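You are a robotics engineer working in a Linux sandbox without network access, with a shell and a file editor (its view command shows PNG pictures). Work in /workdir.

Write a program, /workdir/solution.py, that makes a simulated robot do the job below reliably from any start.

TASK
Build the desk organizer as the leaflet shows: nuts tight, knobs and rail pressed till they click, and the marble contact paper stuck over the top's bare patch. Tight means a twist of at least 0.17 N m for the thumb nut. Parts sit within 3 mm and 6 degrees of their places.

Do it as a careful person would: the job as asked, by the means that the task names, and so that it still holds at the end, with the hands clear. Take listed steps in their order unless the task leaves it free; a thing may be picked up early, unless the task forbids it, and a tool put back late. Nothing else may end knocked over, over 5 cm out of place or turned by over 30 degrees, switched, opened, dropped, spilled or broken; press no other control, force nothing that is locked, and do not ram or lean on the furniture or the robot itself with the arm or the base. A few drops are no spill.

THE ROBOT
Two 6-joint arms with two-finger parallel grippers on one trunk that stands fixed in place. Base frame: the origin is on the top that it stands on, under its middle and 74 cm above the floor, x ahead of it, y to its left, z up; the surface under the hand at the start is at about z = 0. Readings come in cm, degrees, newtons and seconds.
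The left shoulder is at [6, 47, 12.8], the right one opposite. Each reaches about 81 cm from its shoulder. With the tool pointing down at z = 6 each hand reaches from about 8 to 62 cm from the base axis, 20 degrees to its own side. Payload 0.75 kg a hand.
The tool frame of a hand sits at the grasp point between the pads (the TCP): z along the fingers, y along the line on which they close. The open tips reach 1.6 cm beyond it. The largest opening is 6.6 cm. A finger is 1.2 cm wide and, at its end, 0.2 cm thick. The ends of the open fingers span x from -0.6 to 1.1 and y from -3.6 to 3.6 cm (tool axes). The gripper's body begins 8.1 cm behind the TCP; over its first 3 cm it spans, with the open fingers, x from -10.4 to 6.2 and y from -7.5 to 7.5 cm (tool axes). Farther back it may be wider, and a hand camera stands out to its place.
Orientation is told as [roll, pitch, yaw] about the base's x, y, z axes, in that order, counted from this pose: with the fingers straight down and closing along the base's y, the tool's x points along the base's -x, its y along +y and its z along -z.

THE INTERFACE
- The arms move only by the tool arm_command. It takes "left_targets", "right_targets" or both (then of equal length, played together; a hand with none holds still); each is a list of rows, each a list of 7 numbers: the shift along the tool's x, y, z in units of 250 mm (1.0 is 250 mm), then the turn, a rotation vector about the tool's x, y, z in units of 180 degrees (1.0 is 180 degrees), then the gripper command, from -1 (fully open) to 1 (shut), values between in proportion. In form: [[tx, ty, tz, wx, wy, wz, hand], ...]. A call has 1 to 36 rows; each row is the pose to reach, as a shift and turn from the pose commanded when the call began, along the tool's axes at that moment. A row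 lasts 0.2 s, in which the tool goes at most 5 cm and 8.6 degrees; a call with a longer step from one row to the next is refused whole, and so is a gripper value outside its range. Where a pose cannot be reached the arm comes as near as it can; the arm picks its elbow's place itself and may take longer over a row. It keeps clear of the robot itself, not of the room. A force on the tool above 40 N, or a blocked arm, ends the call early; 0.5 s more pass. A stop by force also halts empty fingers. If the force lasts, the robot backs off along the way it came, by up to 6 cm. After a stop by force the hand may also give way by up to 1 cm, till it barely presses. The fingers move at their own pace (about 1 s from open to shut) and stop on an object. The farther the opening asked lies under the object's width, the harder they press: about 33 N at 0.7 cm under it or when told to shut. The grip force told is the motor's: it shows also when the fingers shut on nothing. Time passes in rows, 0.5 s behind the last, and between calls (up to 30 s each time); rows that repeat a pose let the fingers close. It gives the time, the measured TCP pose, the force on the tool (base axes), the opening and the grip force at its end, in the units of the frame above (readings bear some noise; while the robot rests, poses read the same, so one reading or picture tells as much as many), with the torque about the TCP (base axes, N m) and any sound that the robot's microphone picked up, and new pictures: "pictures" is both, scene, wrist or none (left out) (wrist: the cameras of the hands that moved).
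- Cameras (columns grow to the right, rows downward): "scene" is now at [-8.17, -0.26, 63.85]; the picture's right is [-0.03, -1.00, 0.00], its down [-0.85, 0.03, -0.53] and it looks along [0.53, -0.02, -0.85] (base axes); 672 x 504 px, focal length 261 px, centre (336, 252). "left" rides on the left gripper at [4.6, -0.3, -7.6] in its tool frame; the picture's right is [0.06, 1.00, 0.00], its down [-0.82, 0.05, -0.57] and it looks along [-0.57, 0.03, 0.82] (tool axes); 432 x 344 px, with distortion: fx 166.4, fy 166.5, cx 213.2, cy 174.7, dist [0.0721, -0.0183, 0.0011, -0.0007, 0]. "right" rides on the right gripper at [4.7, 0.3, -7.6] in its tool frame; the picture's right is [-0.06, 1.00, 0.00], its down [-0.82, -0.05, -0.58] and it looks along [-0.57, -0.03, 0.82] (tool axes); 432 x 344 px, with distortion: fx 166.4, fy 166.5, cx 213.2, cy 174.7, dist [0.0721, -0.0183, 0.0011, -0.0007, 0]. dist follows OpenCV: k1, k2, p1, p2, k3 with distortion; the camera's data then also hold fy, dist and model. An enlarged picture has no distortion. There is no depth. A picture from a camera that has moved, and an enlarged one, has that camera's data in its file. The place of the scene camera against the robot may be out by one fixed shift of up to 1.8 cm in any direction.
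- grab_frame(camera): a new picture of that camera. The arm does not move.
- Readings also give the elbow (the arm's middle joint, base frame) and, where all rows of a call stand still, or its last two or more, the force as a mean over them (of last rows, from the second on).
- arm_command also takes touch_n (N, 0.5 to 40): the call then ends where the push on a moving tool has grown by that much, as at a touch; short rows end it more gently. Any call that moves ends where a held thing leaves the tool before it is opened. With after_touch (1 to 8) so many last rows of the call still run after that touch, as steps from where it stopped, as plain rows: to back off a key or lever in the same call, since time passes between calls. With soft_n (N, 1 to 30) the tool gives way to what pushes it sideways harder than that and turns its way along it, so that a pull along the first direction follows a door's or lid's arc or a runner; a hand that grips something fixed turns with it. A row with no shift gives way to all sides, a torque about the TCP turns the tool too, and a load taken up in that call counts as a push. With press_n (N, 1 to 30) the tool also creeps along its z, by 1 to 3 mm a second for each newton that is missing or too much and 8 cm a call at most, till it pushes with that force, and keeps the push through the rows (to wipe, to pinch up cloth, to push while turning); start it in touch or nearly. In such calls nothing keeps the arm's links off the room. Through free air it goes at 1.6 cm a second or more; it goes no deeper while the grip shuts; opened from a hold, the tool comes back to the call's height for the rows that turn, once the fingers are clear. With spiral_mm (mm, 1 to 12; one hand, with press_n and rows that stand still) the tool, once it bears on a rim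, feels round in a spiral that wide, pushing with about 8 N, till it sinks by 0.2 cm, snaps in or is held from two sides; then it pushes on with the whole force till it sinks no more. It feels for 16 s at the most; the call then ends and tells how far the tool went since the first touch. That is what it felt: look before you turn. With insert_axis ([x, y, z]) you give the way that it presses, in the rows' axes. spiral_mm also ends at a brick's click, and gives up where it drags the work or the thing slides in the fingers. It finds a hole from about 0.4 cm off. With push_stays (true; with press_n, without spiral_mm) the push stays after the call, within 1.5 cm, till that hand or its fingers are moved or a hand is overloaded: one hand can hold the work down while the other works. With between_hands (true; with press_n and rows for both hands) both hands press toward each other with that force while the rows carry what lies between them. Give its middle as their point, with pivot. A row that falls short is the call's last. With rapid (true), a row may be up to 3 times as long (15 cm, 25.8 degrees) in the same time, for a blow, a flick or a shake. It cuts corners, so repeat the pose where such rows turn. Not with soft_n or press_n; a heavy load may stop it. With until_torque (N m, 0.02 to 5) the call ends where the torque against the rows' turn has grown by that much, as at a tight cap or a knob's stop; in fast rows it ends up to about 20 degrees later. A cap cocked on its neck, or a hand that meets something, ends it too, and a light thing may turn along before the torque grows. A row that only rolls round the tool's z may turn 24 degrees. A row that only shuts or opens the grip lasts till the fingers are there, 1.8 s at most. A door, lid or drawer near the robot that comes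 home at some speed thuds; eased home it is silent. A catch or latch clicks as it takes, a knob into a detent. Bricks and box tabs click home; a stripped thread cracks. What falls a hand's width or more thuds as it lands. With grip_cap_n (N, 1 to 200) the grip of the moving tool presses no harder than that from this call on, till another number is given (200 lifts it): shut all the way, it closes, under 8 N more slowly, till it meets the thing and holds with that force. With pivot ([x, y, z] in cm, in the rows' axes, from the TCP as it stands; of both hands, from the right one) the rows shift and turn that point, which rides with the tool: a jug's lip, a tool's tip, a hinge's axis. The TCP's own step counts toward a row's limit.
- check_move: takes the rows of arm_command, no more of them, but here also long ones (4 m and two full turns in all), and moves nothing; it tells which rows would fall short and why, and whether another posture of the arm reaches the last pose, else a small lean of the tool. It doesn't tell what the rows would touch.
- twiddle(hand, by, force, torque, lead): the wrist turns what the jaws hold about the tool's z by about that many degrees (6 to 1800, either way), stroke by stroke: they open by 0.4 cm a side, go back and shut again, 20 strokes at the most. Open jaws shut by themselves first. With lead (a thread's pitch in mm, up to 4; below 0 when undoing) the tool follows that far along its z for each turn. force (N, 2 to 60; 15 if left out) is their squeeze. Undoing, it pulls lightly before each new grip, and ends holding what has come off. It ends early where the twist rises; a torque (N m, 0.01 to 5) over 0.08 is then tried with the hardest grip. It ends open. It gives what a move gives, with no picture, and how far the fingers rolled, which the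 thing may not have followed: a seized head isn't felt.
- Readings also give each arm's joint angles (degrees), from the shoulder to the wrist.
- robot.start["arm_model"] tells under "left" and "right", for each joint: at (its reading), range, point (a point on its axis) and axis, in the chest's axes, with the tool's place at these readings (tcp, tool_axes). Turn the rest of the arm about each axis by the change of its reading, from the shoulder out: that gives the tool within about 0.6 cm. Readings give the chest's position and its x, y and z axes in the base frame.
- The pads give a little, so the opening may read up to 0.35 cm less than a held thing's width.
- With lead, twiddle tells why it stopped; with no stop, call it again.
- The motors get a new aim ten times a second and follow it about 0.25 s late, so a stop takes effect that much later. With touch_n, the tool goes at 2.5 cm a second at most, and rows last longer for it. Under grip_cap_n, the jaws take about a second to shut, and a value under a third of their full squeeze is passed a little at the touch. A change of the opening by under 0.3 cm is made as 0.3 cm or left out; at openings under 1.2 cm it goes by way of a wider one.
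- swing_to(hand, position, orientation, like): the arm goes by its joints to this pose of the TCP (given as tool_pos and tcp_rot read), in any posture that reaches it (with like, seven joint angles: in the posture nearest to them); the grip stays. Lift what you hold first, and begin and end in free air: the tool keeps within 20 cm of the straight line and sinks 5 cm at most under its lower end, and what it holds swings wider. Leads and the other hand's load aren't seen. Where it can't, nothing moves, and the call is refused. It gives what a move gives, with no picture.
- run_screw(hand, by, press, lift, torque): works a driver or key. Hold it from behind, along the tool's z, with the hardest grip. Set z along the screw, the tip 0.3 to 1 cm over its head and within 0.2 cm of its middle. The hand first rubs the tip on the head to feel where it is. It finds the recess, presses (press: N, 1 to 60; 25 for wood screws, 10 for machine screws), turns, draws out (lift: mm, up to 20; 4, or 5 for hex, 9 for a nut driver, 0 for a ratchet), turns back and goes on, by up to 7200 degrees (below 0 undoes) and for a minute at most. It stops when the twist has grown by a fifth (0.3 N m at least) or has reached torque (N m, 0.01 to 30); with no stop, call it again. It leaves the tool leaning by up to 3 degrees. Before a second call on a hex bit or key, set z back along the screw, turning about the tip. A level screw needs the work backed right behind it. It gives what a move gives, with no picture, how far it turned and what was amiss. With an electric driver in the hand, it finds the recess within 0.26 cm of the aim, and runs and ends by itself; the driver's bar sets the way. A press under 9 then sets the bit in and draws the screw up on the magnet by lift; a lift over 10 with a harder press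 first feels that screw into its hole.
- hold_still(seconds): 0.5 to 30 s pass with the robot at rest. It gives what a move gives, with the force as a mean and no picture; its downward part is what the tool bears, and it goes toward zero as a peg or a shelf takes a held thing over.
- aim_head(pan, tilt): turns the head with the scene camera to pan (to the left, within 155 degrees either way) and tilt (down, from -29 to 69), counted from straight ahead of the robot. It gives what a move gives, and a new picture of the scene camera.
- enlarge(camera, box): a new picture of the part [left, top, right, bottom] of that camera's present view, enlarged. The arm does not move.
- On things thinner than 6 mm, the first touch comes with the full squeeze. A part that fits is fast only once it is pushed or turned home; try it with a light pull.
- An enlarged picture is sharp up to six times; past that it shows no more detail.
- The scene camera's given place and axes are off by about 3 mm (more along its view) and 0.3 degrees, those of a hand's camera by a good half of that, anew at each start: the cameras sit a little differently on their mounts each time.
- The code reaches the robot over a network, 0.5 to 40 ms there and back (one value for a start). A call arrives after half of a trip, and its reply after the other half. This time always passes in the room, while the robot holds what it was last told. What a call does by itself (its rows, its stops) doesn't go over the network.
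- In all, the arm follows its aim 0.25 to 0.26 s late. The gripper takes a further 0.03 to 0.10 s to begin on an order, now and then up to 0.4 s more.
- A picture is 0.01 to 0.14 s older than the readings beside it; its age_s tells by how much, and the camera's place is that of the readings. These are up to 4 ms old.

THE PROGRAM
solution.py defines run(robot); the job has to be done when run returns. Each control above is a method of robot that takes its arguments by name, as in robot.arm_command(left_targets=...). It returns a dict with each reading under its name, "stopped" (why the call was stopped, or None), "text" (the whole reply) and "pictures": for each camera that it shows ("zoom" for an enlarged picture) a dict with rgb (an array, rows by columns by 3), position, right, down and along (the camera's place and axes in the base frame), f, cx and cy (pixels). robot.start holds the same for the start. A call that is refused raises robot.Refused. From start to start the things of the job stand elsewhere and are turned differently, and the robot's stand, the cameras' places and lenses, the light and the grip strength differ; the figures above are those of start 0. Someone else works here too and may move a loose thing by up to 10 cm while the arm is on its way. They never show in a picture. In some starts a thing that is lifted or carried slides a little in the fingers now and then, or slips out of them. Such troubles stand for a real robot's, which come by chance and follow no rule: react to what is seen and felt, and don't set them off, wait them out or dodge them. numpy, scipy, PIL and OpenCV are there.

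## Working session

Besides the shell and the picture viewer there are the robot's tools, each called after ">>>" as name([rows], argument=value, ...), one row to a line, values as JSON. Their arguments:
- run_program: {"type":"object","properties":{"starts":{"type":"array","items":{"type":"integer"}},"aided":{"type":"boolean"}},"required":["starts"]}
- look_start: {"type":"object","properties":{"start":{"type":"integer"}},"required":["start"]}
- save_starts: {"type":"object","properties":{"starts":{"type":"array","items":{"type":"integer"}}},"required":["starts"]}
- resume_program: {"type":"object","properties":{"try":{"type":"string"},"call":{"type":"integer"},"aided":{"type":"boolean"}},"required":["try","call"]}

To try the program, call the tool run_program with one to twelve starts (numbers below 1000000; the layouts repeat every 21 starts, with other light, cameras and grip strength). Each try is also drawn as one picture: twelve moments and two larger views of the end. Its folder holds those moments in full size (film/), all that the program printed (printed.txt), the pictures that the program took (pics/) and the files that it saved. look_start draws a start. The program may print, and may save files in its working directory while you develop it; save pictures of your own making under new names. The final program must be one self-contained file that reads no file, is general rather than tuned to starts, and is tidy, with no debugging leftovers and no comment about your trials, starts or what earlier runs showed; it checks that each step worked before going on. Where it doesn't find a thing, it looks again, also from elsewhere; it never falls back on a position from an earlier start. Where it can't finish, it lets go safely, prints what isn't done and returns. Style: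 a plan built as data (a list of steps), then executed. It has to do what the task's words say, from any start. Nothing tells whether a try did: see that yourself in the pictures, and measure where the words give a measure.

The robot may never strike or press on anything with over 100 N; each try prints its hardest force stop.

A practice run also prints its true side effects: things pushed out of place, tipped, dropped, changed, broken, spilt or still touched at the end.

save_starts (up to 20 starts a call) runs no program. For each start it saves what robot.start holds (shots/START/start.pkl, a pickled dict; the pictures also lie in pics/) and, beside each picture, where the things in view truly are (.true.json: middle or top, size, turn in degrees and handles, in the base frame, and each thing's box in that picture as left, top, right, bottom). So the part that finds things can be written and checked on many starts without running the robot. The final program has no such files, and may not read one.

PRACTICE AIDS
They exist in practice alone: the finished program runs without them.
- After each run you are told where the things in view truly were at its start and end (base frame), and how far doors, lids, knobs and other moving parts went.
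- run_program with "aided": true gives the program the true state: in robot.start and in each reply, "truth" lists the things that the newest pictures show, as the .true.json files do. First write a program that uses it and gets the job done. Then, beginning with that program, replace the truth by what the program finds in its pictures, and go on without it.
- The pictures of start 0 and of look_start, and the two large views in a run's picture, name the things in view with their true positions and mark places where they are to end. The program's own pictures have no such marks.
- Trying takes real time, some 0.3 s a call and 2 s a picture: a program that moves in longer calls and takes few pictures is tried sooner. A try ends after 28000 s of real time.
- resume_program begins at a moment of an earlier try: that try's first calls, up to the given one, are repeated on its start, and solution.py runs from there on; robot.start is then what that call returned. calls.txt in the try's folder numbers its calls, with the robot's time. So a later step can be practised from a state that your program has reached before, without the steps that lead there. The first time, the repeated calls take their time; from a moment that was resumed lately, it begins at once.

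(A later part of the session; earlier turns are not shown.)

>>> run_program(starts=[167,169,172,174,176,177,178,181,183,184,185,186])

```text
start 167: the program ran to its end; ended at 1877 s after 1371 calls; force stops 0; side effects: none; picture: runs/065_start167/film.png
truly, at the start (base frame, cm): organizer base middle [25.9, -2.4, 4.2], turned -87.0 degrees; short upright middle [23.3, 37.8, 3.6], turned -117.0 degrees; short upright middle [17.6, 26.6, 3.6], turned -117.0 degrees; short upright middle [24.5, 30.1, 3.6], turned -117.0 degrees; back panel middle [28.6, 28.0, 3.6], turned -117.0 degrees; top panel middle [32.7, 25.9, 6.6], turned -117.0 degrees; little drawer middle [55.2, -29.0, 4.9], turned 111.0 degrees; little drawer middle [10.3, -15.5, 4.9], turned 68.0 degrees; tall cup middle [2.5, -8.7, 4.5], turned 173.0 degrees; short cup middle [14.5, -6.7, 2.3], turned 102.0 degrees; marble contact paper middle [33.7, -31.3, 6.0], turned -84.0 degrees; thumb nut middle [16.9, -28.4, 1.1], turned 97.0 degrees; thumb nut middle [46.2, -10.6, 1.1], turned -101.0 degrees; drawer knob middle [36.5, 11.7, 1.3], turned 69.0 degrees; drawer knob middle [46.9, 0.1, 1.3], turned 89.0 degrees; brass rail middle [45.2, 13.8, 2.1], turned -81.0 degrees
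truly, at the end (base frame, cm): organizer base middle [27.2, -3.0, 4.2], turned -90.0 degrees; short upright middle [26.8, -7.6, 3.8], turned -179.0 degrees; short upright middle [26.7, 8.4, 3.8], turned -180.0 degrees; short upright middle [26.7, 0.4, 3.8], turned 0.0 degrees; back panel middle [32.2, 0.5, 3.8], turned 90.0 degrees; top panel middle [27.2, 0.5, 7.0], turned -90.0 degrees; little drawer middle [27.1, -3.6, 4.0], turned -90.0 degrees; little drawer middle [27.0, 4.5, 4.0], turned -90.0 degrees; tall cup middle [30.1, -15.5, 5.5], turned 53.0 degrees; short cup middle [24.3, -15.5, 3.3], turned -109.0 degrees; marble contact paper middle [26.2, 0.5, 7.4], turned -90.0 degrees; thumb nut middle [27.1, 10.6, 8.4], turned 52.0 degrees; thumb nut middle [27.2, -9.8, 8.4], turned -160.0 degrees; drawer knob middle [21.5, 4.4, 4.0], turned 91.0 degrees; drawer knob middle [21.6, -3.6, 4.0], turned -90.0 degrees; brass rail middle [31.8, 0.5, 8.8], turned 90.0 degrees
Trying again: fit the back panel (the back sits 13 mm and 2 degrees off its place).
Trying again: fit the back panel (the back sits 13 mm and 2 degrees off its place).
Trying again: set the short cup in (the short cup is not where it was).

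start 169: the program ran to its end; ended at 1560 s after 1194 calls; force stops 0; side effects: none; picture: runs/065_start169/film.png
truly, at the start (base frame, cm): organizer base middle [22.9, 2.7, 4.2], turned -12.0 degrees; short upright middle [24.3, 39.0, 3.6], turned -82.0 degrees; short upright middle [26.0, 26.5, 3.6], turned -82.0 degrees; short upright middle [29.7, 33.4, 3.6], turned -82.0 degrees; back panel middle [34.3, 34.0, 3.6], turned -82.0 degrees; top panel middle [38.8, 34.6, 6.6], turned -82.0 degrees; little drawer middle [57.3, -35.6, 4.9], turned -36.0 degrees; little drawer middle [49.2, -16.9, 4.9], turned 100.0 degrees; tall cup middle [13.6, -23.3, 4.5], turned 164.0 degrees; short cup middle [29.6, -42.4, 2.3], turned -7.0 degrees; marble contact paper middle [36.6, -23.1, 6.0], turned -96.0 degrees; thumb nut middle [20.5, -43.4, 1.1], turned 21.0 degrees; thumb nut middle [38.6, -42.3, 1.1], turned 145.0 degrees; drawer knob middle [20.2, -16.5, 1.3], turned -84.0 degrees; drawer knob middle [25.0, 16.9, 1.3], turned -5.0 degrees; brass rail middle [50.3, 24.1, 2.1], turned 96.0 degrees
truly, at the end (base frame, cm): organizer base middle [28.5, 0.6, 4.2], turned -91.0 degrees; short upright middle [28.1, 4.0, 3.8], turned -1.0 degrees; short upright middle [28.3, 12.0, 3.8], turned 179.0 degrees; short upright middle [28.0, -4.0, 3.8], turned 179.0 degrees; back panel middle [33.6, 4.0, 3.8], turned 89.0 degrees; top panel middle [28.6, 4.1, 7.0], turned -91.0 degrees; little drawer middle [28.4, -0.1, 4.0], turned -91.0 degrees; little drawer middle [28.5, 8.1, 4.0], turned -91.0 degrees; tall cup middle [31.3, -12.0, 5.5], turned 148.0 degrees; short cup middle [25.3, -11.8, 3.3], turned -157.0 degrees; marble contact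 paper middle [27.7, 4.1, 7.4], turned -91.0 degrees; thumb nut middle [28.4, -6.2, 8.4], turned 50.0 degrees; thumb nut middle [28.7, 14.2, 8.4], turned 176.0 degrees; drawer knob middle [22.9, 0.0, 4.0], turned -91.0 degrees; drawer knob middle [23.1, 8.2, 4.0], turned 89.0 degrees; brass rail middle [33.2, 4.0, 8.8], turned 89.0 degrees

start 172: the program ran to its end; ended at 739 s after 480 calls; force stops 1, the hardest at 52 N; side effects: none; picture: runs/065_start172/film.png
truly, at the start (base frame, cm): organizer base middle [32.2, -10.8, 4.2], turned -90.0 degrees; short upright middle [14.6, 26.1, 3.6], turned -66.0 degrees; short upright middle [19.8, 14.6, 3.6], turned -66.0 degrees; short upright middle [21.4, 22.2, 3.6], turned -66.0 degrees; back panel middle [25.6, 24.1, 3.6], turned -66.0 degrees; top panel middle [29.8, 26.0, 6.6], turned -66.0 degrees; little drawer middle [47.6, -34.3, 4.9], turned 77.0 degrees; little drawer middle [48.7, -46.7, 4.9], turned -143.0 degrees; tall cup middle [36.0, -54.0, 4.5], turned 13.0 degrees; short cup middle [20.4, 0.2, 2.3], turned 36.0 degrees; marble contact paper middle [35.6, -37.2, 6.0], turned -92.0 degrees; thumb nut middle [25.6, -42.4, 1.1], turned -57.0 degrees; thumb nut middle [18.3, -11.1, 1.1], turned 89.0 degrees; drawer knob middle [50.9, 10.5, 1.3], turned -81.0 degrees; brass rail middle [54.1, -5.2, 2.1], turned -84.0 degrees; peeling block middle [37.4, -37.2, 3.0], turned -92.0 degrees
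truly, at the end (base frame, cm): organizer base middle [30.6, -6.9, 4.2], turned -75.0 degrees; short upright middle [29.3, -3.7, 3.8], turned 15.0 degrees; short upright middle [27.2, 4.0, 3.8], turned -165.0 degrees; short upright middle [31.3, -11.4, 3.8], turned -165.0 degrees; back panel middle [23.5, 22.8, 3.6], turned -61.0 degrees; top panel middle [27.6, 25.1, 6.6], turned -61.0 degrees; little drawer middle [47.6, -34.3, 4.9], turned 77.0 degrees; little drawer middle [48.7, -46.7, 4.9], turned -143.0 degrees; tall cup middle [36.0, -54.0, 4.5], turned 13.0 degrees; short cup middle [9.4, 14.4, 2.3], turned 18.0 degrees; marble contact paper middle [35.6, -37.2, 6.0], turned -92.0 degrees; thumb nut middle [25.6, -42.4, 1.1], turned -57.0 degrees; thumb nut middle [18.3, -11.1, 1.1], turned 89.0 degrees; drawer knob middle [50.9, 10.5, 1.3], turned -81.0 degrees; brass rail middle [54.1, -5.2, 2.1], turned -84.0 degrees; kraft bag middle [42.8, 52.5, 6.4]
Trying again: fit the back panel (the back is not where it was).
Trying again: fit the back panel (no back is in sight and within reach).
Trying again: fit the back panel (no back is in sight and within reach).
Trying again: fit the back panel (no back is in sight and within reach).
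Trying again: fit the back panel (no back is in sight and within reach).
Trying again: fit the back panel (no back is in sight and within reach).
Not done: fit the back panel (the left arm was stopped: stopped in row 19 (left hand): the force on the tool passed its limit at 52 N (the readings are from after the stop); the commanded pose is now the measured one).
Not done: check the left upright.
Not done: check the middle upright.
Not done: check the right upright.
Not done: check the back panel.
Not done: lay the top on.
Not done: start the left nut.
Not done: start the right nut.
Not done: tighten the nuts.
Not done: stick the paper over the patch.
Not done: press the rail in.
Not done: slide the left drawer in.
Not done: slide the right drawer in.
Not done: press the left knob in.
Not done: press the right knob in.
Not done: straighten the back panel.
Not done: set the tall cup in.
Not done: set the short cup in.

start 174: the program ran to its end; ended at 1618 s after 1271 calls; force stops 0; side effects: none; picture: runs/065_start174/film.png
truly, at the start (base frame, cm): organizer base middle [31.6, -6.2, 4.2], turned 94.0 degrees; short upright middle [24.8, 31.6, 3.6], turned -85.0 degrees; short upright middle [26.0, 19.1, 3.6], turned -85.0 degrees; short upright middle [30.0, 25.8, 3.6], turned -85.0 degrees; back panel middle [34.5, 26.2, 3.6], turned -85.0 degrees; top panel middle [39.1, 26.7, 6.6], turned -85.0 degrees; little drawer middle [48.5, -29.2, 4.9], turned -50.0 degrees; little drawer middle [59.7, -40.0, 4.9], turned -4.0 degrees; tall cup middle [23.2, -46.6, 4.5], turned -151.0 degrees; short cup middle [48.3, -49.1, 2.3], turned 6.0 degrees; marble contact paper middle [36.6, -32.6, 6.0], turned -95.0 degrees; thumb nut middle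 [37.8, -45.7, 1.1], turned 144.0 degrees; thumb nut middle [25.9, -32.1, 1.1], turned 9.0 degrees; drawer knob middle [44.3, 14.4, 1.3], turned -84.0 degrees; drawer knob middle [52.8, -4.3, 1.3], turned 74.0 degrees; brass rail middle [18.8, -4.4, 2.1], turned 69.0 degrees
truly, at the end (base frame, cm): organizer base middle [33.4, -4.5, 4.2], turned -90.0 degrees; short upright middle [33.0, -9.1, 3.8], turned -180.0 degrees; short upright middle [33.0, 6.8, 3.8], turned -180.0 degrees; short upright middle [33.0, -1.2, 3.8], turned 0.0 degrees; back panel middle [38.5, -1.1, 3.8], turned -90.0 degrees; top panel middle [33.4, -1.1, 7.0], turned -90.0 degrees; little drawer middle [33.2, 2.9, 4.0], turned -90.0 degrees; little drawer middle [33.3, -5.2, 4.0], turned -90.0 degrees; tall cup middle [36.4, -17.0, 5.5], turned -106.0 degrees; short cup middle [30.6, -17.0, 3.3], turned 51.0 degrees; marble contact paper middle [32.4, -1.2, 7.4], turned -90.0 degrees; thumb nut middle [33.5, -11.3, 8.4], turned 130.0 degrees; thumb nut middle [33.4, 9.1, 8.4], turned -7.0 degrees; drawer knob middle [27.7, 2.9, 4.0], turned -90.0 degrees; drawer knob middle [27.9, -5.2, 4.0], turned -90.0 degrees; brass rail middle [38.0, -1.1, 8.8], turned 91.0 degrees
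Trying again: press the left knob in (the knob is not where it was).

start 176: the program ran to its end; ended at 836 s after 660 calls; force stops 0; side effects: none; picture: runs/065_start176/film.png
truly, at the start (base frame, cm): organizer base middle [33.1, 0.4, 4.2], turned -94.0 degrees; short upright middle [35.5, 42.3, 3.6], turned -114.0 degrees; short upright middle [30.4, 30.8, 3.6], turned -114.0 degrees; short upright middle [37.2, 34.7, 3.6], turned -114.0 degrees; back panel middle [41.4, 32.8, 3.6], turned -114.0 degrees; top panel middle [45.6, 30.9, 6.6], turned -114.0 degrees; little drawer middle [45.2, -14.8, 4.9], turned 96.0 degrees; little drawer middle [59.3, -37.5, 4.9], turned -40.0 degrees; tall cup middle [60.7, -24.4, 4.5], turned -94.0 degrees; short cup middle [28.1, -41.6, 2.3], turned -17.0 degrees; marble contact paper middle [30.9, -28.5, 6.0], turned -62.0 degrees; thumb nut middle [16.7, 1.3, 1.1], turned 66.0 degrees; thumb nut middle [39.4, -41.7, 1.1], turned 127.0 degrees; drawer knob middle [21.7, 22.0, 1.3], turned 115.0 degrees; drawer knob middle [22.2, -3.4, 1.3], turned 79.0 degrees; brass rail middle [51.2, -2.2, 2.1], turned -115.0 degrees
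truly, at the end (base frame, cm): organizer base middle [33.1, 0.4, 4.2], turned -93.0 degrees; short upright middle [33.2, 11.8, 3.8], turned -3.0 degrees; short upright middle [32.9, 3.8, 3.8], turned -3.0 degrees; short upright middle [32.4, -4.6, 3.8], turned 177.0 degrees; back panel middle [37.9, 3.5, 3.8], turned 87.0 degrees; top panel middle [33.3, 3.7, 7.0], turned -93.0 degrees; little drawer middle [45.2, -14.8, 4.9], turned 96.0 degrees; little drawer middle [59.3, -37.5, 4.9], turned -40.0 degrees; tall cup middle [60.7, -24.4, 4.5], turned -94.0 degrees; short cup middle [28.1, -41.6, 2.3], turned -17.0 degrees; marble contact paper middle [30.9, -28.5, 6.0], turned -62.0 degrees; thumb nut middle [33.7, 14.0, 8.6], turned -43.0 degrees; thumb nut middle [40.9, -27.4, 1.1], turned -88.0 degrees; drawer knob middle [21.7, 22.0, 1.3], turned 115.0 degrees; drawer knob middle [22.2, -3.4, 1.3], turned 79.0 degrees; brass rail middle [51.2, -2.2, 2.1], turned -115.0 degrees
Trying again: fit the back panel (the left arm does not reach that far).
Trying again: start the right nut (the right arm was stopped: stopped in row 7 (right hand): the held thing left the tool; the commanded pose is now the measured one).
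Trying again: start the right nut (the fingers missed the nut).
Trying again: start the right nut (the fingers missed the nut).
Trying again: start the right nut (the fingers missed the nut).
Trying again: start the right nut (the fingers missed the nut).
Trying again: start the right nut (the fingers missed the nut).
Not done: start the right nut (the fingers missed the nut).
Not done: tighten the nuts.
Not done: stick the paper over the patch.
Not done: press the rail in.
Not done: slide the left drawer in.
Not done: slide the right drawer in.
Not done: press the left knob in.
Not done: press the right knob in.
Not done: straighten the back panel.
Not done: set the tall cup in.
Not done: set the short cup in.

start 177: the program ran to its end; ended at 1520 s after 1120 calls; force stops 0; side effects: none; picture: runs/065_start177/film.png
truly, at the start (base frame, cm): organizer base middle [25.0, 3.5, 4.2], turned -106.0 degrees; short upright middle [34.3, 42.2, 3.6], turned -91.0 degrees; short upright middle [34.1, 29.6, 3.6], turned -91.0 degrees; short upright middle [38.8, 35.8, 3.6], turned -91.0 degrees; back panel middle [43.4, 35.8, 3.6], turned -91.0 degrees; top panel middle [48.0, 35.7, 6.6], turned -91.0 degrees; little drawer middle [59.3, -30.2, 4.9], turned -61.0 degrees; little drawer middle [40.4, -44.5, 4.9], turned -179.0 degrees; tall cup middle [31.4, -45.2, 4.5], turned -122.0 degrees; short cup middle [31.8, -26.5, 2.3], turned 83.0 degrees; marble contact paper middle [43.6, -25.8, 6.0], turned -87.0 degrees; thumb nut middle [21.7, -22.7, 1.1], turned 73.0 degrees; thumb nut middle [15.9, -24.7, 1.1], turned 141.0 degrees; drawer knob middle [52.2, -3.1, 1.3], turned 137.0 degrees; drawer knob middle [54.1, 23.5, 1.3], turned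 43.0 degrees; brass rail middle [45.7, 17.1, 2.1], turned 176.0 degrees
truly, at the end (base frame, cm): organizer base middle [25.0, 2.8, 4.2], turned -104.0 degrees; short upright middle [23.4, -1.5, 3.8], turned 166.0 degrees; short upright middle [27.4, 14.0, 3.8], turned -14.0 degrees; short upright middle [25.4, 6.2, 3.8], turned -14.0 degrees; top panel middle [25.8, 6.2, 7.0], turned -104.0 degrees; little drawer middle [26.7, 10.0, 4.0], turned -105.0 degrees; little drawer middle [24.7, 2.3, 4.0], turned -104.0 degrees; tall cup middle [24.8, -10.0, 5.5], turned -62.0 degrees; short cup middle [19.0, -8.6, 3.3], turned -96.0 degrees; marble contact paper middle [25.0, 6.4, 7.4], turned -105.0 degrees; thumb nut middle [28.3, 16.0, 8.4], turned 31.0 degrees; thumb nut middle [23.3, -3.7, 8.4], turned 141.0 degrees; drawer knob middle [19.4, 3.7, 4.0], turned 76.0 degrees; drawer knob middle [21.4, 11.4, 4.0], turned -105.0 degrees; brass rail middle [30.3, 5.1, 8.8], turned 76.0 degrees; kraft bag middle [42.8, 62.5, 6.4]

start 178: the program ran to its end; ended at 1627 s after 1204 calls; force stops 0; side effects: none; picture: runs/065_start178/film.png
truly, at the start (base frame, cm): organizer base middle [29.7, 0.9, 4.2], turned -89.0 degrees; short upright middle [26.9, 42.9, 3.6], turned -110.0 degrees; short upright middle [22.6, 31.1, 3.6], turned -110.0 degrees; short upright middle [29.1, 35.4, 3.6], turned -110.0 degrees; back panel middle [33.4, 33.8, 3.6], turned -110.0 degrees; top panel middle [37.7, 32.2, 6.6], turned -110.0 degrees; little drawer middle [52.0, -19.2, 4.9], turned -82.0 degrees; little drawer middle [62.8, -34.0, 4.9], turned -1.0 degrees; tall cup middle [19.5, -23.5, 4.5], turned -145.0 degrees; short cup middle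 [14.5, 4.0, 2.3], turned 60.0 degrees; marble contact paper middle [38.5, -26.0, 6.0], turned -86.0 degrees; thumb nut middle [32.3, -28.8, 1.1], turned 39.0 degrees; thumb nut middle [50.7, -47.8, 1.1], turned 111.0 degrees; drawer knob middle [40.6, -7.0, 1.3], turned 60.0 degrees; drawer knob middle [44.9, -9.1, 1.3], turned -16.0 degrees; brass rail middle [43.0, 12.6, 0.4], turned 64.0 degrees
truly, at the end (base frame, cm): organizer base middle [29.9, 0.5, 4.2], turned -89.0 degrees; short upright middle [29.6, -4.2, 3.8], turned -179.0 degrees; short upright middle [29.3, 11.9, 3.8], turned -179.0 degrees; short upright middle [29.5, 3.8, 3.8], turned 1.0 degrees; back panel middle [34.8, 4.0, 3.8], turned -89.0 degrees; top panel middle [29.8, 3.9, 7.0], turned -89.0 degrees; little drawer middle [29.6, 7.7, 4.0], turned -89.0 degrees; little drawer middle [29.8, 0.0, 4.0], turned -89.0 degrees; tall cup middle [33.0, -12.0, 5.5], turned -115.0 degrees; short cup middle [27.3, -12.1, 3.3], turned 1.0 degrees; marble contact paper middle [28.9, 3.8, 7.4], turned -89.0 degrees; thumb nut middle [30.1, -6.3, 8.4], turned 101.0 degrees; thumb nut middle [29.7, 14.1, 8.4], turned -38.0 degrees; drawer knob middle [24.2, 7.6, 4.0], turned 91.0 degrees; drawer knob middle [24.4, -0.1, 4.0], turned -89.0 degrees; brass rail middle [34.4, 4.0, 8.8], turned 91.0 degrees
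Trying again: start the left nut (the nut is not where it was).
Trying again: set the tall cup in (the tall cup did not find its way in).

start 181: the program ran to its end; ended at 1595 s after 1177 calls; force stops 0; side effects: none; picture: runs/065_start181/film.png
truly, at the start (base frame, cm): organizer base middle [28.0, 1.7, 4.2], turned -90.0 degrees; short upright middle [32.2, 39.8, 3.6], turned -98.0 degrees; short upright middle [30.5, 27.3, 3.6], turned -98.0 degrees; short upright middle [35.9, 32.9, 3.6], turned -98.0 degrees; back panel middle [40.5, 32.3, 3.6], turned -98.0 degrees; top panel middle [45.0, 31.7, 6.6], turned -98.0 degrees; little drawer middle [37.7, -43.3, 4.9], turned 107.0 degrees; little drawer middle [57.5, -21.6, 4.9], turned -156.0 degrees; tall cup middle [18.9, -28.2, 4.5], turned -131.0 degrees; short cup middle [23.2, -45.0, 2.3], turned 3.0 degrees; marble contact paper middle [39.4, -28.7, 6.0], turned -81.0 degrees; thumb nut middle [27.4, -17.7, 1.1], turned -162.0 degrees; thumb nut middle [21.1, -35.9, 1.1], turned 21.0 degrees; drawer knob middle [44.6, -9.1, 1.3], turned -157.0 degrees; drawer knob middle [43.2, -13.7, 1.3], turned 177.0 degrees; brass rail middle [46.8, 0.6, 2.1], turned -115.0 degrees
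truly, at the end (base frame, cm): organizer base middle [28.1, 1.0, 4.2], turned -92.0 degrees; short upright middle [27.6, -3.6, 3.8], turned 178.0 degrees; short upright middle [28.0, 12.4, 3.8], turned 179.0 degrees; short upright middle [27.8, 4.4, 3.8], turned -2.0 degrees; back panel middle [33.3, 4.3, 3.8], turned 88.0 degrees; top panel middle [28.3, 4.4, 7.0], turned -92.0 degrees; little drawer middle [28.2, 8.4, 4.0], turned -92.0 degrees; little drawer middle [28.0, 0.3, 4.0], turned -92.0 degrees; tall cup middle [30.6, -11.6, 5.5], turned -133.0 degrees; short cup middle [24.8, -11.4, 3.3], turned -146.0 degrees; marble contact paper middle [27.4, 4.5, 7.4], turned -92.0 degrees; thumb nut middle [28.5, 14.6, 8.4], turned 165.0 degrees; thumb nut middle [27.9, -5.8, 8.4], turned 19.0 degrees; drawer knob middle [22.5, 0.4, 4.0], turned -92.0 degrees; drawer knob middle [22.8, 8.6, 4.0], turned -92.0 degrees; brass rail middle [32.9, 4.3, 8.8], turned -92.0 degrees

start 183: the program ran to its end; ended at 1537 s after 1121 calls; force stops 0; side effects: none; picture: runs/065_start183/film.png
truly, at the start (base frame, cm): organizer base middle [26.4, -4.1, 4.2], turned -90.0 degrees; short upright middle [20.8, 31.7, 3.6], turned -81.0 degrees; short upright middle [22.8, 19.3, 3.6], turned -81.0 degrees; short upright middle [26.4, 26.2, 3.6], turned -81.0 degrees; back panel middle [30.9, 26.9, 3.6], turned -81.0 degrees; top panel middle [35.4, 27.7, 6.6], turned -81.0 degrees; little drawer middle [9.7, -22.8, 4.9], turned -147.0 degrees; little drawer middle [35.6, -50.3, 4.9], turned -129.0 degrees; tall cup middle [20.5, -32.0, 4.5], turned -31.0 degrees; short cup middle [25.8, -24.5, 2.3], turned -174.0 degrees; marble contact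 paper middle [38.1, -29.4, 6.0], turned -98.0 degrees; thumb nut middle [24.7, -51.1, 1.1], turned 3.0 degrees; thumb nut middle [11.4, -0.6, 1.1], turned -110.0 degrees; drawer knob middle [49.0, -10.5, 1.3], turned 103.0 degrees; drawer knob middle [35.5, 0.7, 1.3], turned -132.0 degrees; brass rail middle [42.2, 9.8, 2.1], turned 164.0 degrees
truly, at the end (base frame, cm): organizer base middle [26.7, -4.8, 4.2], turned -90.0 degrees; short upright middle [26.3, -1.4, 3.8], turned 0.0 degrees; short upright middle [26.3, -9.4, 3.8], turned -180.0 degrees; back panel middle [31.7, -1.3, 3.8], turned 90.0 degrees; top panel middle [26.8, -1.3, 7.0], turned -90.0 degrees; little drawer middle [26.6, -5.5, 4.0], turned -90.0 degrees; little drawer middle [26.6, 2.7, 4.0], turned -90.0 degrees; tall cup middle [29.5, -17.3, 5.5], turned -17.0 degrees; short cup middle [23.8, -17.3, 3.3], turned -43.0 degrees; marble contact paper middle [25.9, -1.3, 7.4], turned -90.0 degrees; thumb nut middle [26.7, -11.6, 8.4], turned 76.0 degrees; thumb nut middle [26.7, 8.8, 8.4], turned 133.0 degrees; drawer knob middle [21.1, 2.8, 4.0], turned -90.0 degrees; drawer knob middle [21.1, -5.5, 4.0], turned 90.0 degrees; brass rail middle [31.4, -1.3, 8.8], turned 90.0 degrees; kraft bag middle [37.8, 57.5, 6.4]
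Trying again: set the short cup in (the short cup is not where it was).

start 184: the program ran to its end; ended at 1719 s after 1250 calls; force stops 0; side effects: none; picture: runs/065_start184/film.png
truly, at the start (base frame, cm): organizer base middle [22.9, 0.6, 4.2], turned 86.0 degrees; short upright middle [26.5, 40.6, 3.6], turned -85.0 degrees; short upright middle [27.5, 28.1, 3.6], turned -85.0 degrees; short upright middle [31.6, 34.7, 3.6], turned -85.0 degrees; back panel middle [36.2, 35.1, 3.6], turned -85.0 degrees; top panel middle [40.8, 35.5, 6.6], turned -85.0 degrees; little drawer middle [37.9, -14.6, 4.9], turned -38.0 degrees; little drawer middle [43.6, -40.9, 4.9], turned 155.0 degrees; tall cup middle [0.8, -12.6, 4.5], turned 65.0 degrees; short cup middle [11.2, -7.8, 2.3], turned 89.0 degrees; marble contact paper middle [26.0, -31.0, 6.0], turned -75.0 degrees; thumb nut middle [19.2, -45.5, 1.1], turned -43.0 degrees; thumb nut middle [44.1, -31.1, 1.1], turned 135.0 degrees; drawer knob middle [35.8, -26.6, 1.3], turned 156.0 degrees; drawer knob middle [18.6, -20.7, 1.3], turned -148.0 degrees; brass rail middle [40.3, 12.1, 2.1], turned -90.0 degrees
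truly, at the end (base frame, cm): organizer base middle [20.0, 7.5, 4.2], turned -103.0 degrees; short upright middle [22.2, 18.7, 3.8], turned -13.0 degrees; short upright middle [20.4, 10.9, 3.8], turned -13.0 degrees; short upright middle [18.6, 3.1, 3.8], turned 167.0 degrees; back panel middle [25.7, 9.7, 3.8], turned -103.0 degrees; top panel middle [20.8, 10.9, 7.0], turned -103.0 degrees; little drawer middle [21.6, 14.8, 4.0], turned -104.0 degrees; little drawer middle [19.8, 6.8, 4.0], turned -103.0 degrees; tall cup middle [20.1, -5.4, 5.5], turned 82.0 degrees; short cup middle [14.4, -4.0, 3.3], turned -165.0 degrees; marble contact paper middle [20.0, 11.1, 7.4], turned -104.0 degrees; thumb nut middle [18.5, 0.9, 8.4], turned -11.0 degrees; thumb nut middle [23.1, 20.8, 8.4], turned 78.0 degrees; drawer knob middle [14.4, 8.0, 4.0], turned 77.0 degrees; drawer knob middle [16.3, 16.1, 4.0], turned 76.0 degrees; brass rail middle [25.3, 9.8, 8.8], turned -103.0 degrees

start 185: the program ran to its end; ended at 1537 s after 1159 calls; force stops 0; side effects: none; picture: runs/065_start185/film.png
truly, at the start (base frame, cm): organizer base middle [21.0, 0.2, 4.2], turned 102.0 degrees; short upright middle [23.0, 39.9, 3.6], turned -90.0 degrees; short upright middle [23.1, 27.3, 3.6], turned -90.0 degrees; short upright middle [27.7, 33.6, 3.6], turned -90.0 degrees; back panel middle [32.3, 33.6, 3.6], turned -90.0 degrees; top panel middle [36.9, 33.7, 6.6], turned -90.0 degrees; little drawer middle [52.7, -31.9, 4.9], turned -79.0 degrees; little drawer middle [20.9, -43.4, 4.9], turned -60.0 degrees; tall cup middle [6.4, -22.6, 4.5], turned 43.0 degrees; short cup middle [27.0, -29.7, 2.3], turned -140.0 degrees; marble contact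 paper middle [40.5, -28.0, 6.0], turned -108.0 degrees; thumb nut middle [34.8, -49.4, 1.1], turned -122.0 degrees; thumb nut middle [45.8, -13.5, 1.1], turned 52.0 degrees; drawer knob middle [41.3, -14.3, 1.3], turned 90.0 degrees; drawer knob middle [46.7, 15.3, 1.3], turned 41.0 degrees; brass rail middle [40.5, 0.0, 2.1], turned 92.0 degrees
truly, at the end (base frame, cm): organizer base middle [30.5, 3.5, 4.2], turned -91.0 degrees; short upright middle [30.0, -1.1, 3.8], turned 179.0 degrees; short upright middle [30.3, 14.9, 3.8], turned 179.0 degrees; short upright middle [30.1, 6.9, 3.8], turned -1.0 degrees; back panel middle [35.5, 6.8, 3.8], turned 89.0 degrees; top panel middle [30.6, 6.9, 7.0], turned -91.0 degrees; little drawer middle [30.5, 11.0, 4.0], turned -91.0 degrees; little drawer middle [30.4, 2.8, 4.0], turned -91.0 degrees; tall cup middle [33.1, -9.0, 5.5], turned 13.0 degrees; short cup middle [27.3, -9.0, 3.3], turned -110.0 degrees; marble contact paper middle [29.7, 6.9, 7.4], turned -91.0 degrees; thumb nut middle [30.8, 17.1, 8.4], turned -123.0 degrees; thumb nut middle [30.4, -3.3, 8.4], turned 66.0 degrees; drawer knob middle [24.9, 2.9, 4.0], turned -91.0 degrees; drawer knob middle [25.0, 11.1, 4.0], turned -91.0 degrees; brass rail middle [35.2, 6.8, 8.8], turned 89.0 degrees

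start 186: the program ran to its end; ended at 1843 s after 1375 calls; force stops 0; side effects: none; picture: runs/065_start186/film.png
truly, at the start (base frame, cm): organizer base middle [22.6, 6.2, 4.2], turned -129.0 degrees; short upright middle [25.9, 42.3, 3.6], turned -92.0 degrees; short upright middle [25.5, 29.7, 3.6], turned -92.0 degrees; short upright middle [30.3, 35.9, 3.6], turned -92.0 degrees; back panel middle [34.9, 35.7, 3.6], turned -92.0 degrees; top panel middle [39.5, 35.6, 6.6], turned -92.0 degrees; little drawer middle [25.3, -31.1, 4.9], turned 100.0 degrees; little drawer middle [54.3, -37.3, 4.9], turned -28.0 degrees; tall cup middle [60.1, -26.8, 4.5], turned -174.0 degrees; short cup middle [32.5, -42.1, 2.3], turned 102.0 degrees; marble contact paper middle [35.3, -27.5, 6.0], turned -103.0 degrees; thumb nut middle [16.2, -16.1, 1.1], turned -44.0 degrees; thumb nut middle [16.6, -31.4, 1.1], turned -158.0 degrees; drawer knob middle [48.9, 28.4, 1.3], turned -61.0 degrees; drawer knob middle [17.2, -21.9, 1.3], turned 133.0 degrees; brass rail middle [49.0, -20.3, 2.1], turned 131.0 degrees
truly, at the end (base frame, cm): organizer base middle [30.9, 2.8, 4.2], turned -90.0 degrees; short upright middle [30.4, 6.2, 3.8], turned 0.0 degrees; back panel middle [35.8, 6.3, 3.8], turned 90.0 degrees; top panel middle [30.9, 6.2, 7.0], turned -90.0 degrees; little drawer middle [30.7, 10.3, 4.0], turned -91.0 degrees; little drawer middle [30.4, 2.2, 4.0], turned -90.0 degrees; tall cup middle [60.1, -26.8, 4.5], turned -174.0 degrees; short cup middle [32.5, -42.1, 2.3], turned 102.0 degrees; marble contact paper middle [29.9, 6.2, 7.4], turned -90.0 degrees; thumb nut middle [30.9, 16.4, 8.4], turned -110.0 degrees;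 thumb nut middle [30.9, -4.0, 8.4], turned -128.0 degrees; drawer knob middle [25.3, 10.3, 4.0], turned 89.0 degrees; drawer knob middle [17.0, -17.0, 0.9], turned -172.0 degrees; brass rail middle [35.5, 6.3, 8.8], turned -90.0 degrees; kraft bag middle [42.8, 62.5, 6.4]; push pin tub middle [34.8, -63.0, 2.6], turned -80.0 degrees
Trying again: press the left knob in (the knob is not where it was).
Trying again: press the right knob in (no knob is in sight and within reach).
Trying again: press the right knob in (no knob is in sight and within reach).
Trying again: press the right knob in (the knob is not where it was).
Trying again: press the right knob in (no knob is in sight and within reach).
Trying again: press the right knob in (no knob is in sight and within reach).
Trying again: press the right knob in (no knob is in sight and within reach).
Not done: press the right knob in (no knob is in sight and within reach).
Not done: straighten the back panel.
Not done: set the tall cup in.
Not done: set the short cup in.
```

```bash
cd /workdir; ls runs/065_start172 runs/065_start176 runs/065_start186; ls runs/065_start172/pics | wc -l; grep -n "^def find" -A75 solution.py | head -150
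```

```text
runs/065_start172:
calls.txt
film
film.png
pics
printed.txt
solution.py

runs/065_start176:
calls.txt
film
film.png
pics
printed.txt
solution.py

runs/065_start186:
calls.txt
film
film.png
pics
printed.txt
solution.py
592
1563:def find_base(desk, view):
1564-    """Finds the base anew, with all that is on it."""
1565-    rest, before = copy.copy(desk), desk.base.pose
1566-    rest.parts = desk.loose(*THINGS)
1567-    best = (FOUND, None)
1568-    for (_, _, guess), spin in itertools.product(guesses(rest, view, edge_maps(view), "base", np.eye(4))[:5], spins(2)):
1569-        desk.set_base(guess.pose @ spin)
1570-        if best[0] < 0.9 and desk.measure([desk.look(desk.base.corners(), border=2.5)], {desk.base: 1.5}, best[0]):
1571-            best = (desk.base.support, desk.base.pose)
1572-    desk.set_base(before if best[1] is None else best[1])
1573-    if best[1] is None:
1574-        raise Trouble("the base is not in sight")
1575-
1576-
1577:def find(desk, kind):
1578-    """Looks for missing parts of a kind with the scene camera, and then with the hands behind what is in its way."""
1579-    def hunt_surely(view, eye):
1580-        hunt(desk, view, [eye], [kind])
1581-        doubtful.extend(part for part in desk.loose(kind) if part.doubtful)
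1582-        desk.parts = [part for part in desk.parts if part not in doubtful]
1583-
1584-    doubtful = []
1585-    desk.clear_view()
1586-    hunt_surely(desk.overview(), None)
1587-    spots = np.array(list(itertools.product(range(-2, 67, 2), range(-60, 50, 2), [1.0])))
1588-    screens = [desk.blocks(*desk.loose(*THINGS), margin=1)]
1589-    screens += [part.shape.blocks(part.pose, 1) for part in desk.loose("stand", "drawer", "tall cup", "top", "rack", "block")]
1590-    for screen in screens:
1591-        hidden = spots[behind_boxes(spots, desk.scene_pose()[:3, 3], screen)]
1592-        for arm in desk.nearest_arms(hidden) if len(hidden) else ():
1593-            if missing(desk, kind) and not arm.held and desk.watch(arm, hidden, EZ, (50, 65, 85)):
1594-                hunt_surely(desk.look(hidden, arm, 3), arm)
1595-                desk.retire(arm)
1596-                break
1597-    for part in sorted(doubtful, key=lambda part: -part.support):
1598-        if missing(desk, kind) and all(gap(part.pose, other.pose)[0] > 2 for other in desk.of_kind(kind)):
1599-            desk.parts.append(part)
1600-
1601-
1602-def check_base(desk):
1603-    base, dropped = desk.base, desk.base.pose[2, 3] > 0.5
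1604-    if not desk.holder(base) and (dropped or not desk.measure([desk.look(base.corners(), border=2.5)], {base: 1.0}, 0.72)):
1605-        find_base(desk, desk.overview())
1606-
1607-
1608-def check_keeper(desk, keeper):
1609-    """Follows the rack or the peeling stand, with what it still holds, if it has been pushed."""
1610-    homes = [keeper.pose @ home for kind, _, home in HOMES if kind == keeper.kind]
1611-    kept = [part for part in desk.loose(*PANELS, "paper") if min(gap(part.pose, home)[0] for home in homes) < 1.5]
1612-    shape, rest, before = Shape(), copy.copy(desk), keeper.pose
1613-    for box, half in [(inv(before) @ part.pose @ part.shape.boxes[0][0], part.shape.boxes[0][1]) for part in (keeper, *kept)]:
1614-        shape.join(Shape(0.5).box(np.zeros(3), 2 * half), box).boxes.append((box, half))
1615-    rest.parts = [part for part in desk.parts if part not in (keeper, *kept)]
1616-    views = [desk.look(keeper.corners(), border=8)] if kept else []
1617-    best = Part("group", before)
1618-    for doubt in (0.5, 2.0, 4.0, 8.0) if kept else ():
1619-        group = Part("group", before)
1620-        group.shape = shape
1621-        if best.support < 0.95 and rest.measure(views, {group: doubt}, max(best.support + 0.02 + 0.01 * doubt, FOUND)):
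1622-            best = group
1623-    if np.greater(gap(best.pose, before), (0.5, 2)).any():
1624-        for part in (keeper, *kept):
1625-            desk.put(part, best.pose @ inv(before) @ part.pose)
1626-
1627-
1628-def check_desk(desk):
1629-    """Makes sure that the base and the loose parts are where they were, and looks for those that are not."""
1630-    check_base(desk)
1631-    for keeper in desk.of_kind("rack", "stand"):
1632-        check_keeper(desk, keeper)
1633-    quarters, gone = {}, {kind for kind in desk.lost if missing(desk, kind)}
1634-    for part in desk.loose(*SMALL):
1635-        if not desk.holder(part):
1636-            quarters.setdefault((part.pose[0, 3] > 32, part.pose[1, 3] > -12), []).append(part)
1637-    for parts in quarters.values():
1638-        view = desk.look(np.concatenate([part.corners() for part in parts]), border=2.5)
1639-        for part in parts:
1640-            seen = copy.copy(part)
1641-            desk.parts.remove(part)
1642-            if desk.measure([view], {seen: 0.8}, 0.5) or seen.count < 40:
1643-                part.support = max(part.support, seen.support)
1644-                desk.parts.append(part)
1645-            else:
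1646-                gone.add(part.kind)
1647-    if gone:
1648-        desk.lost |= gone
1649-        hunt(desk, desk.overview(), [None], [kind for kind in THINGS if kind in gone])
1650-
1651-
1652-# ----------------------------------------------------------------------------
```

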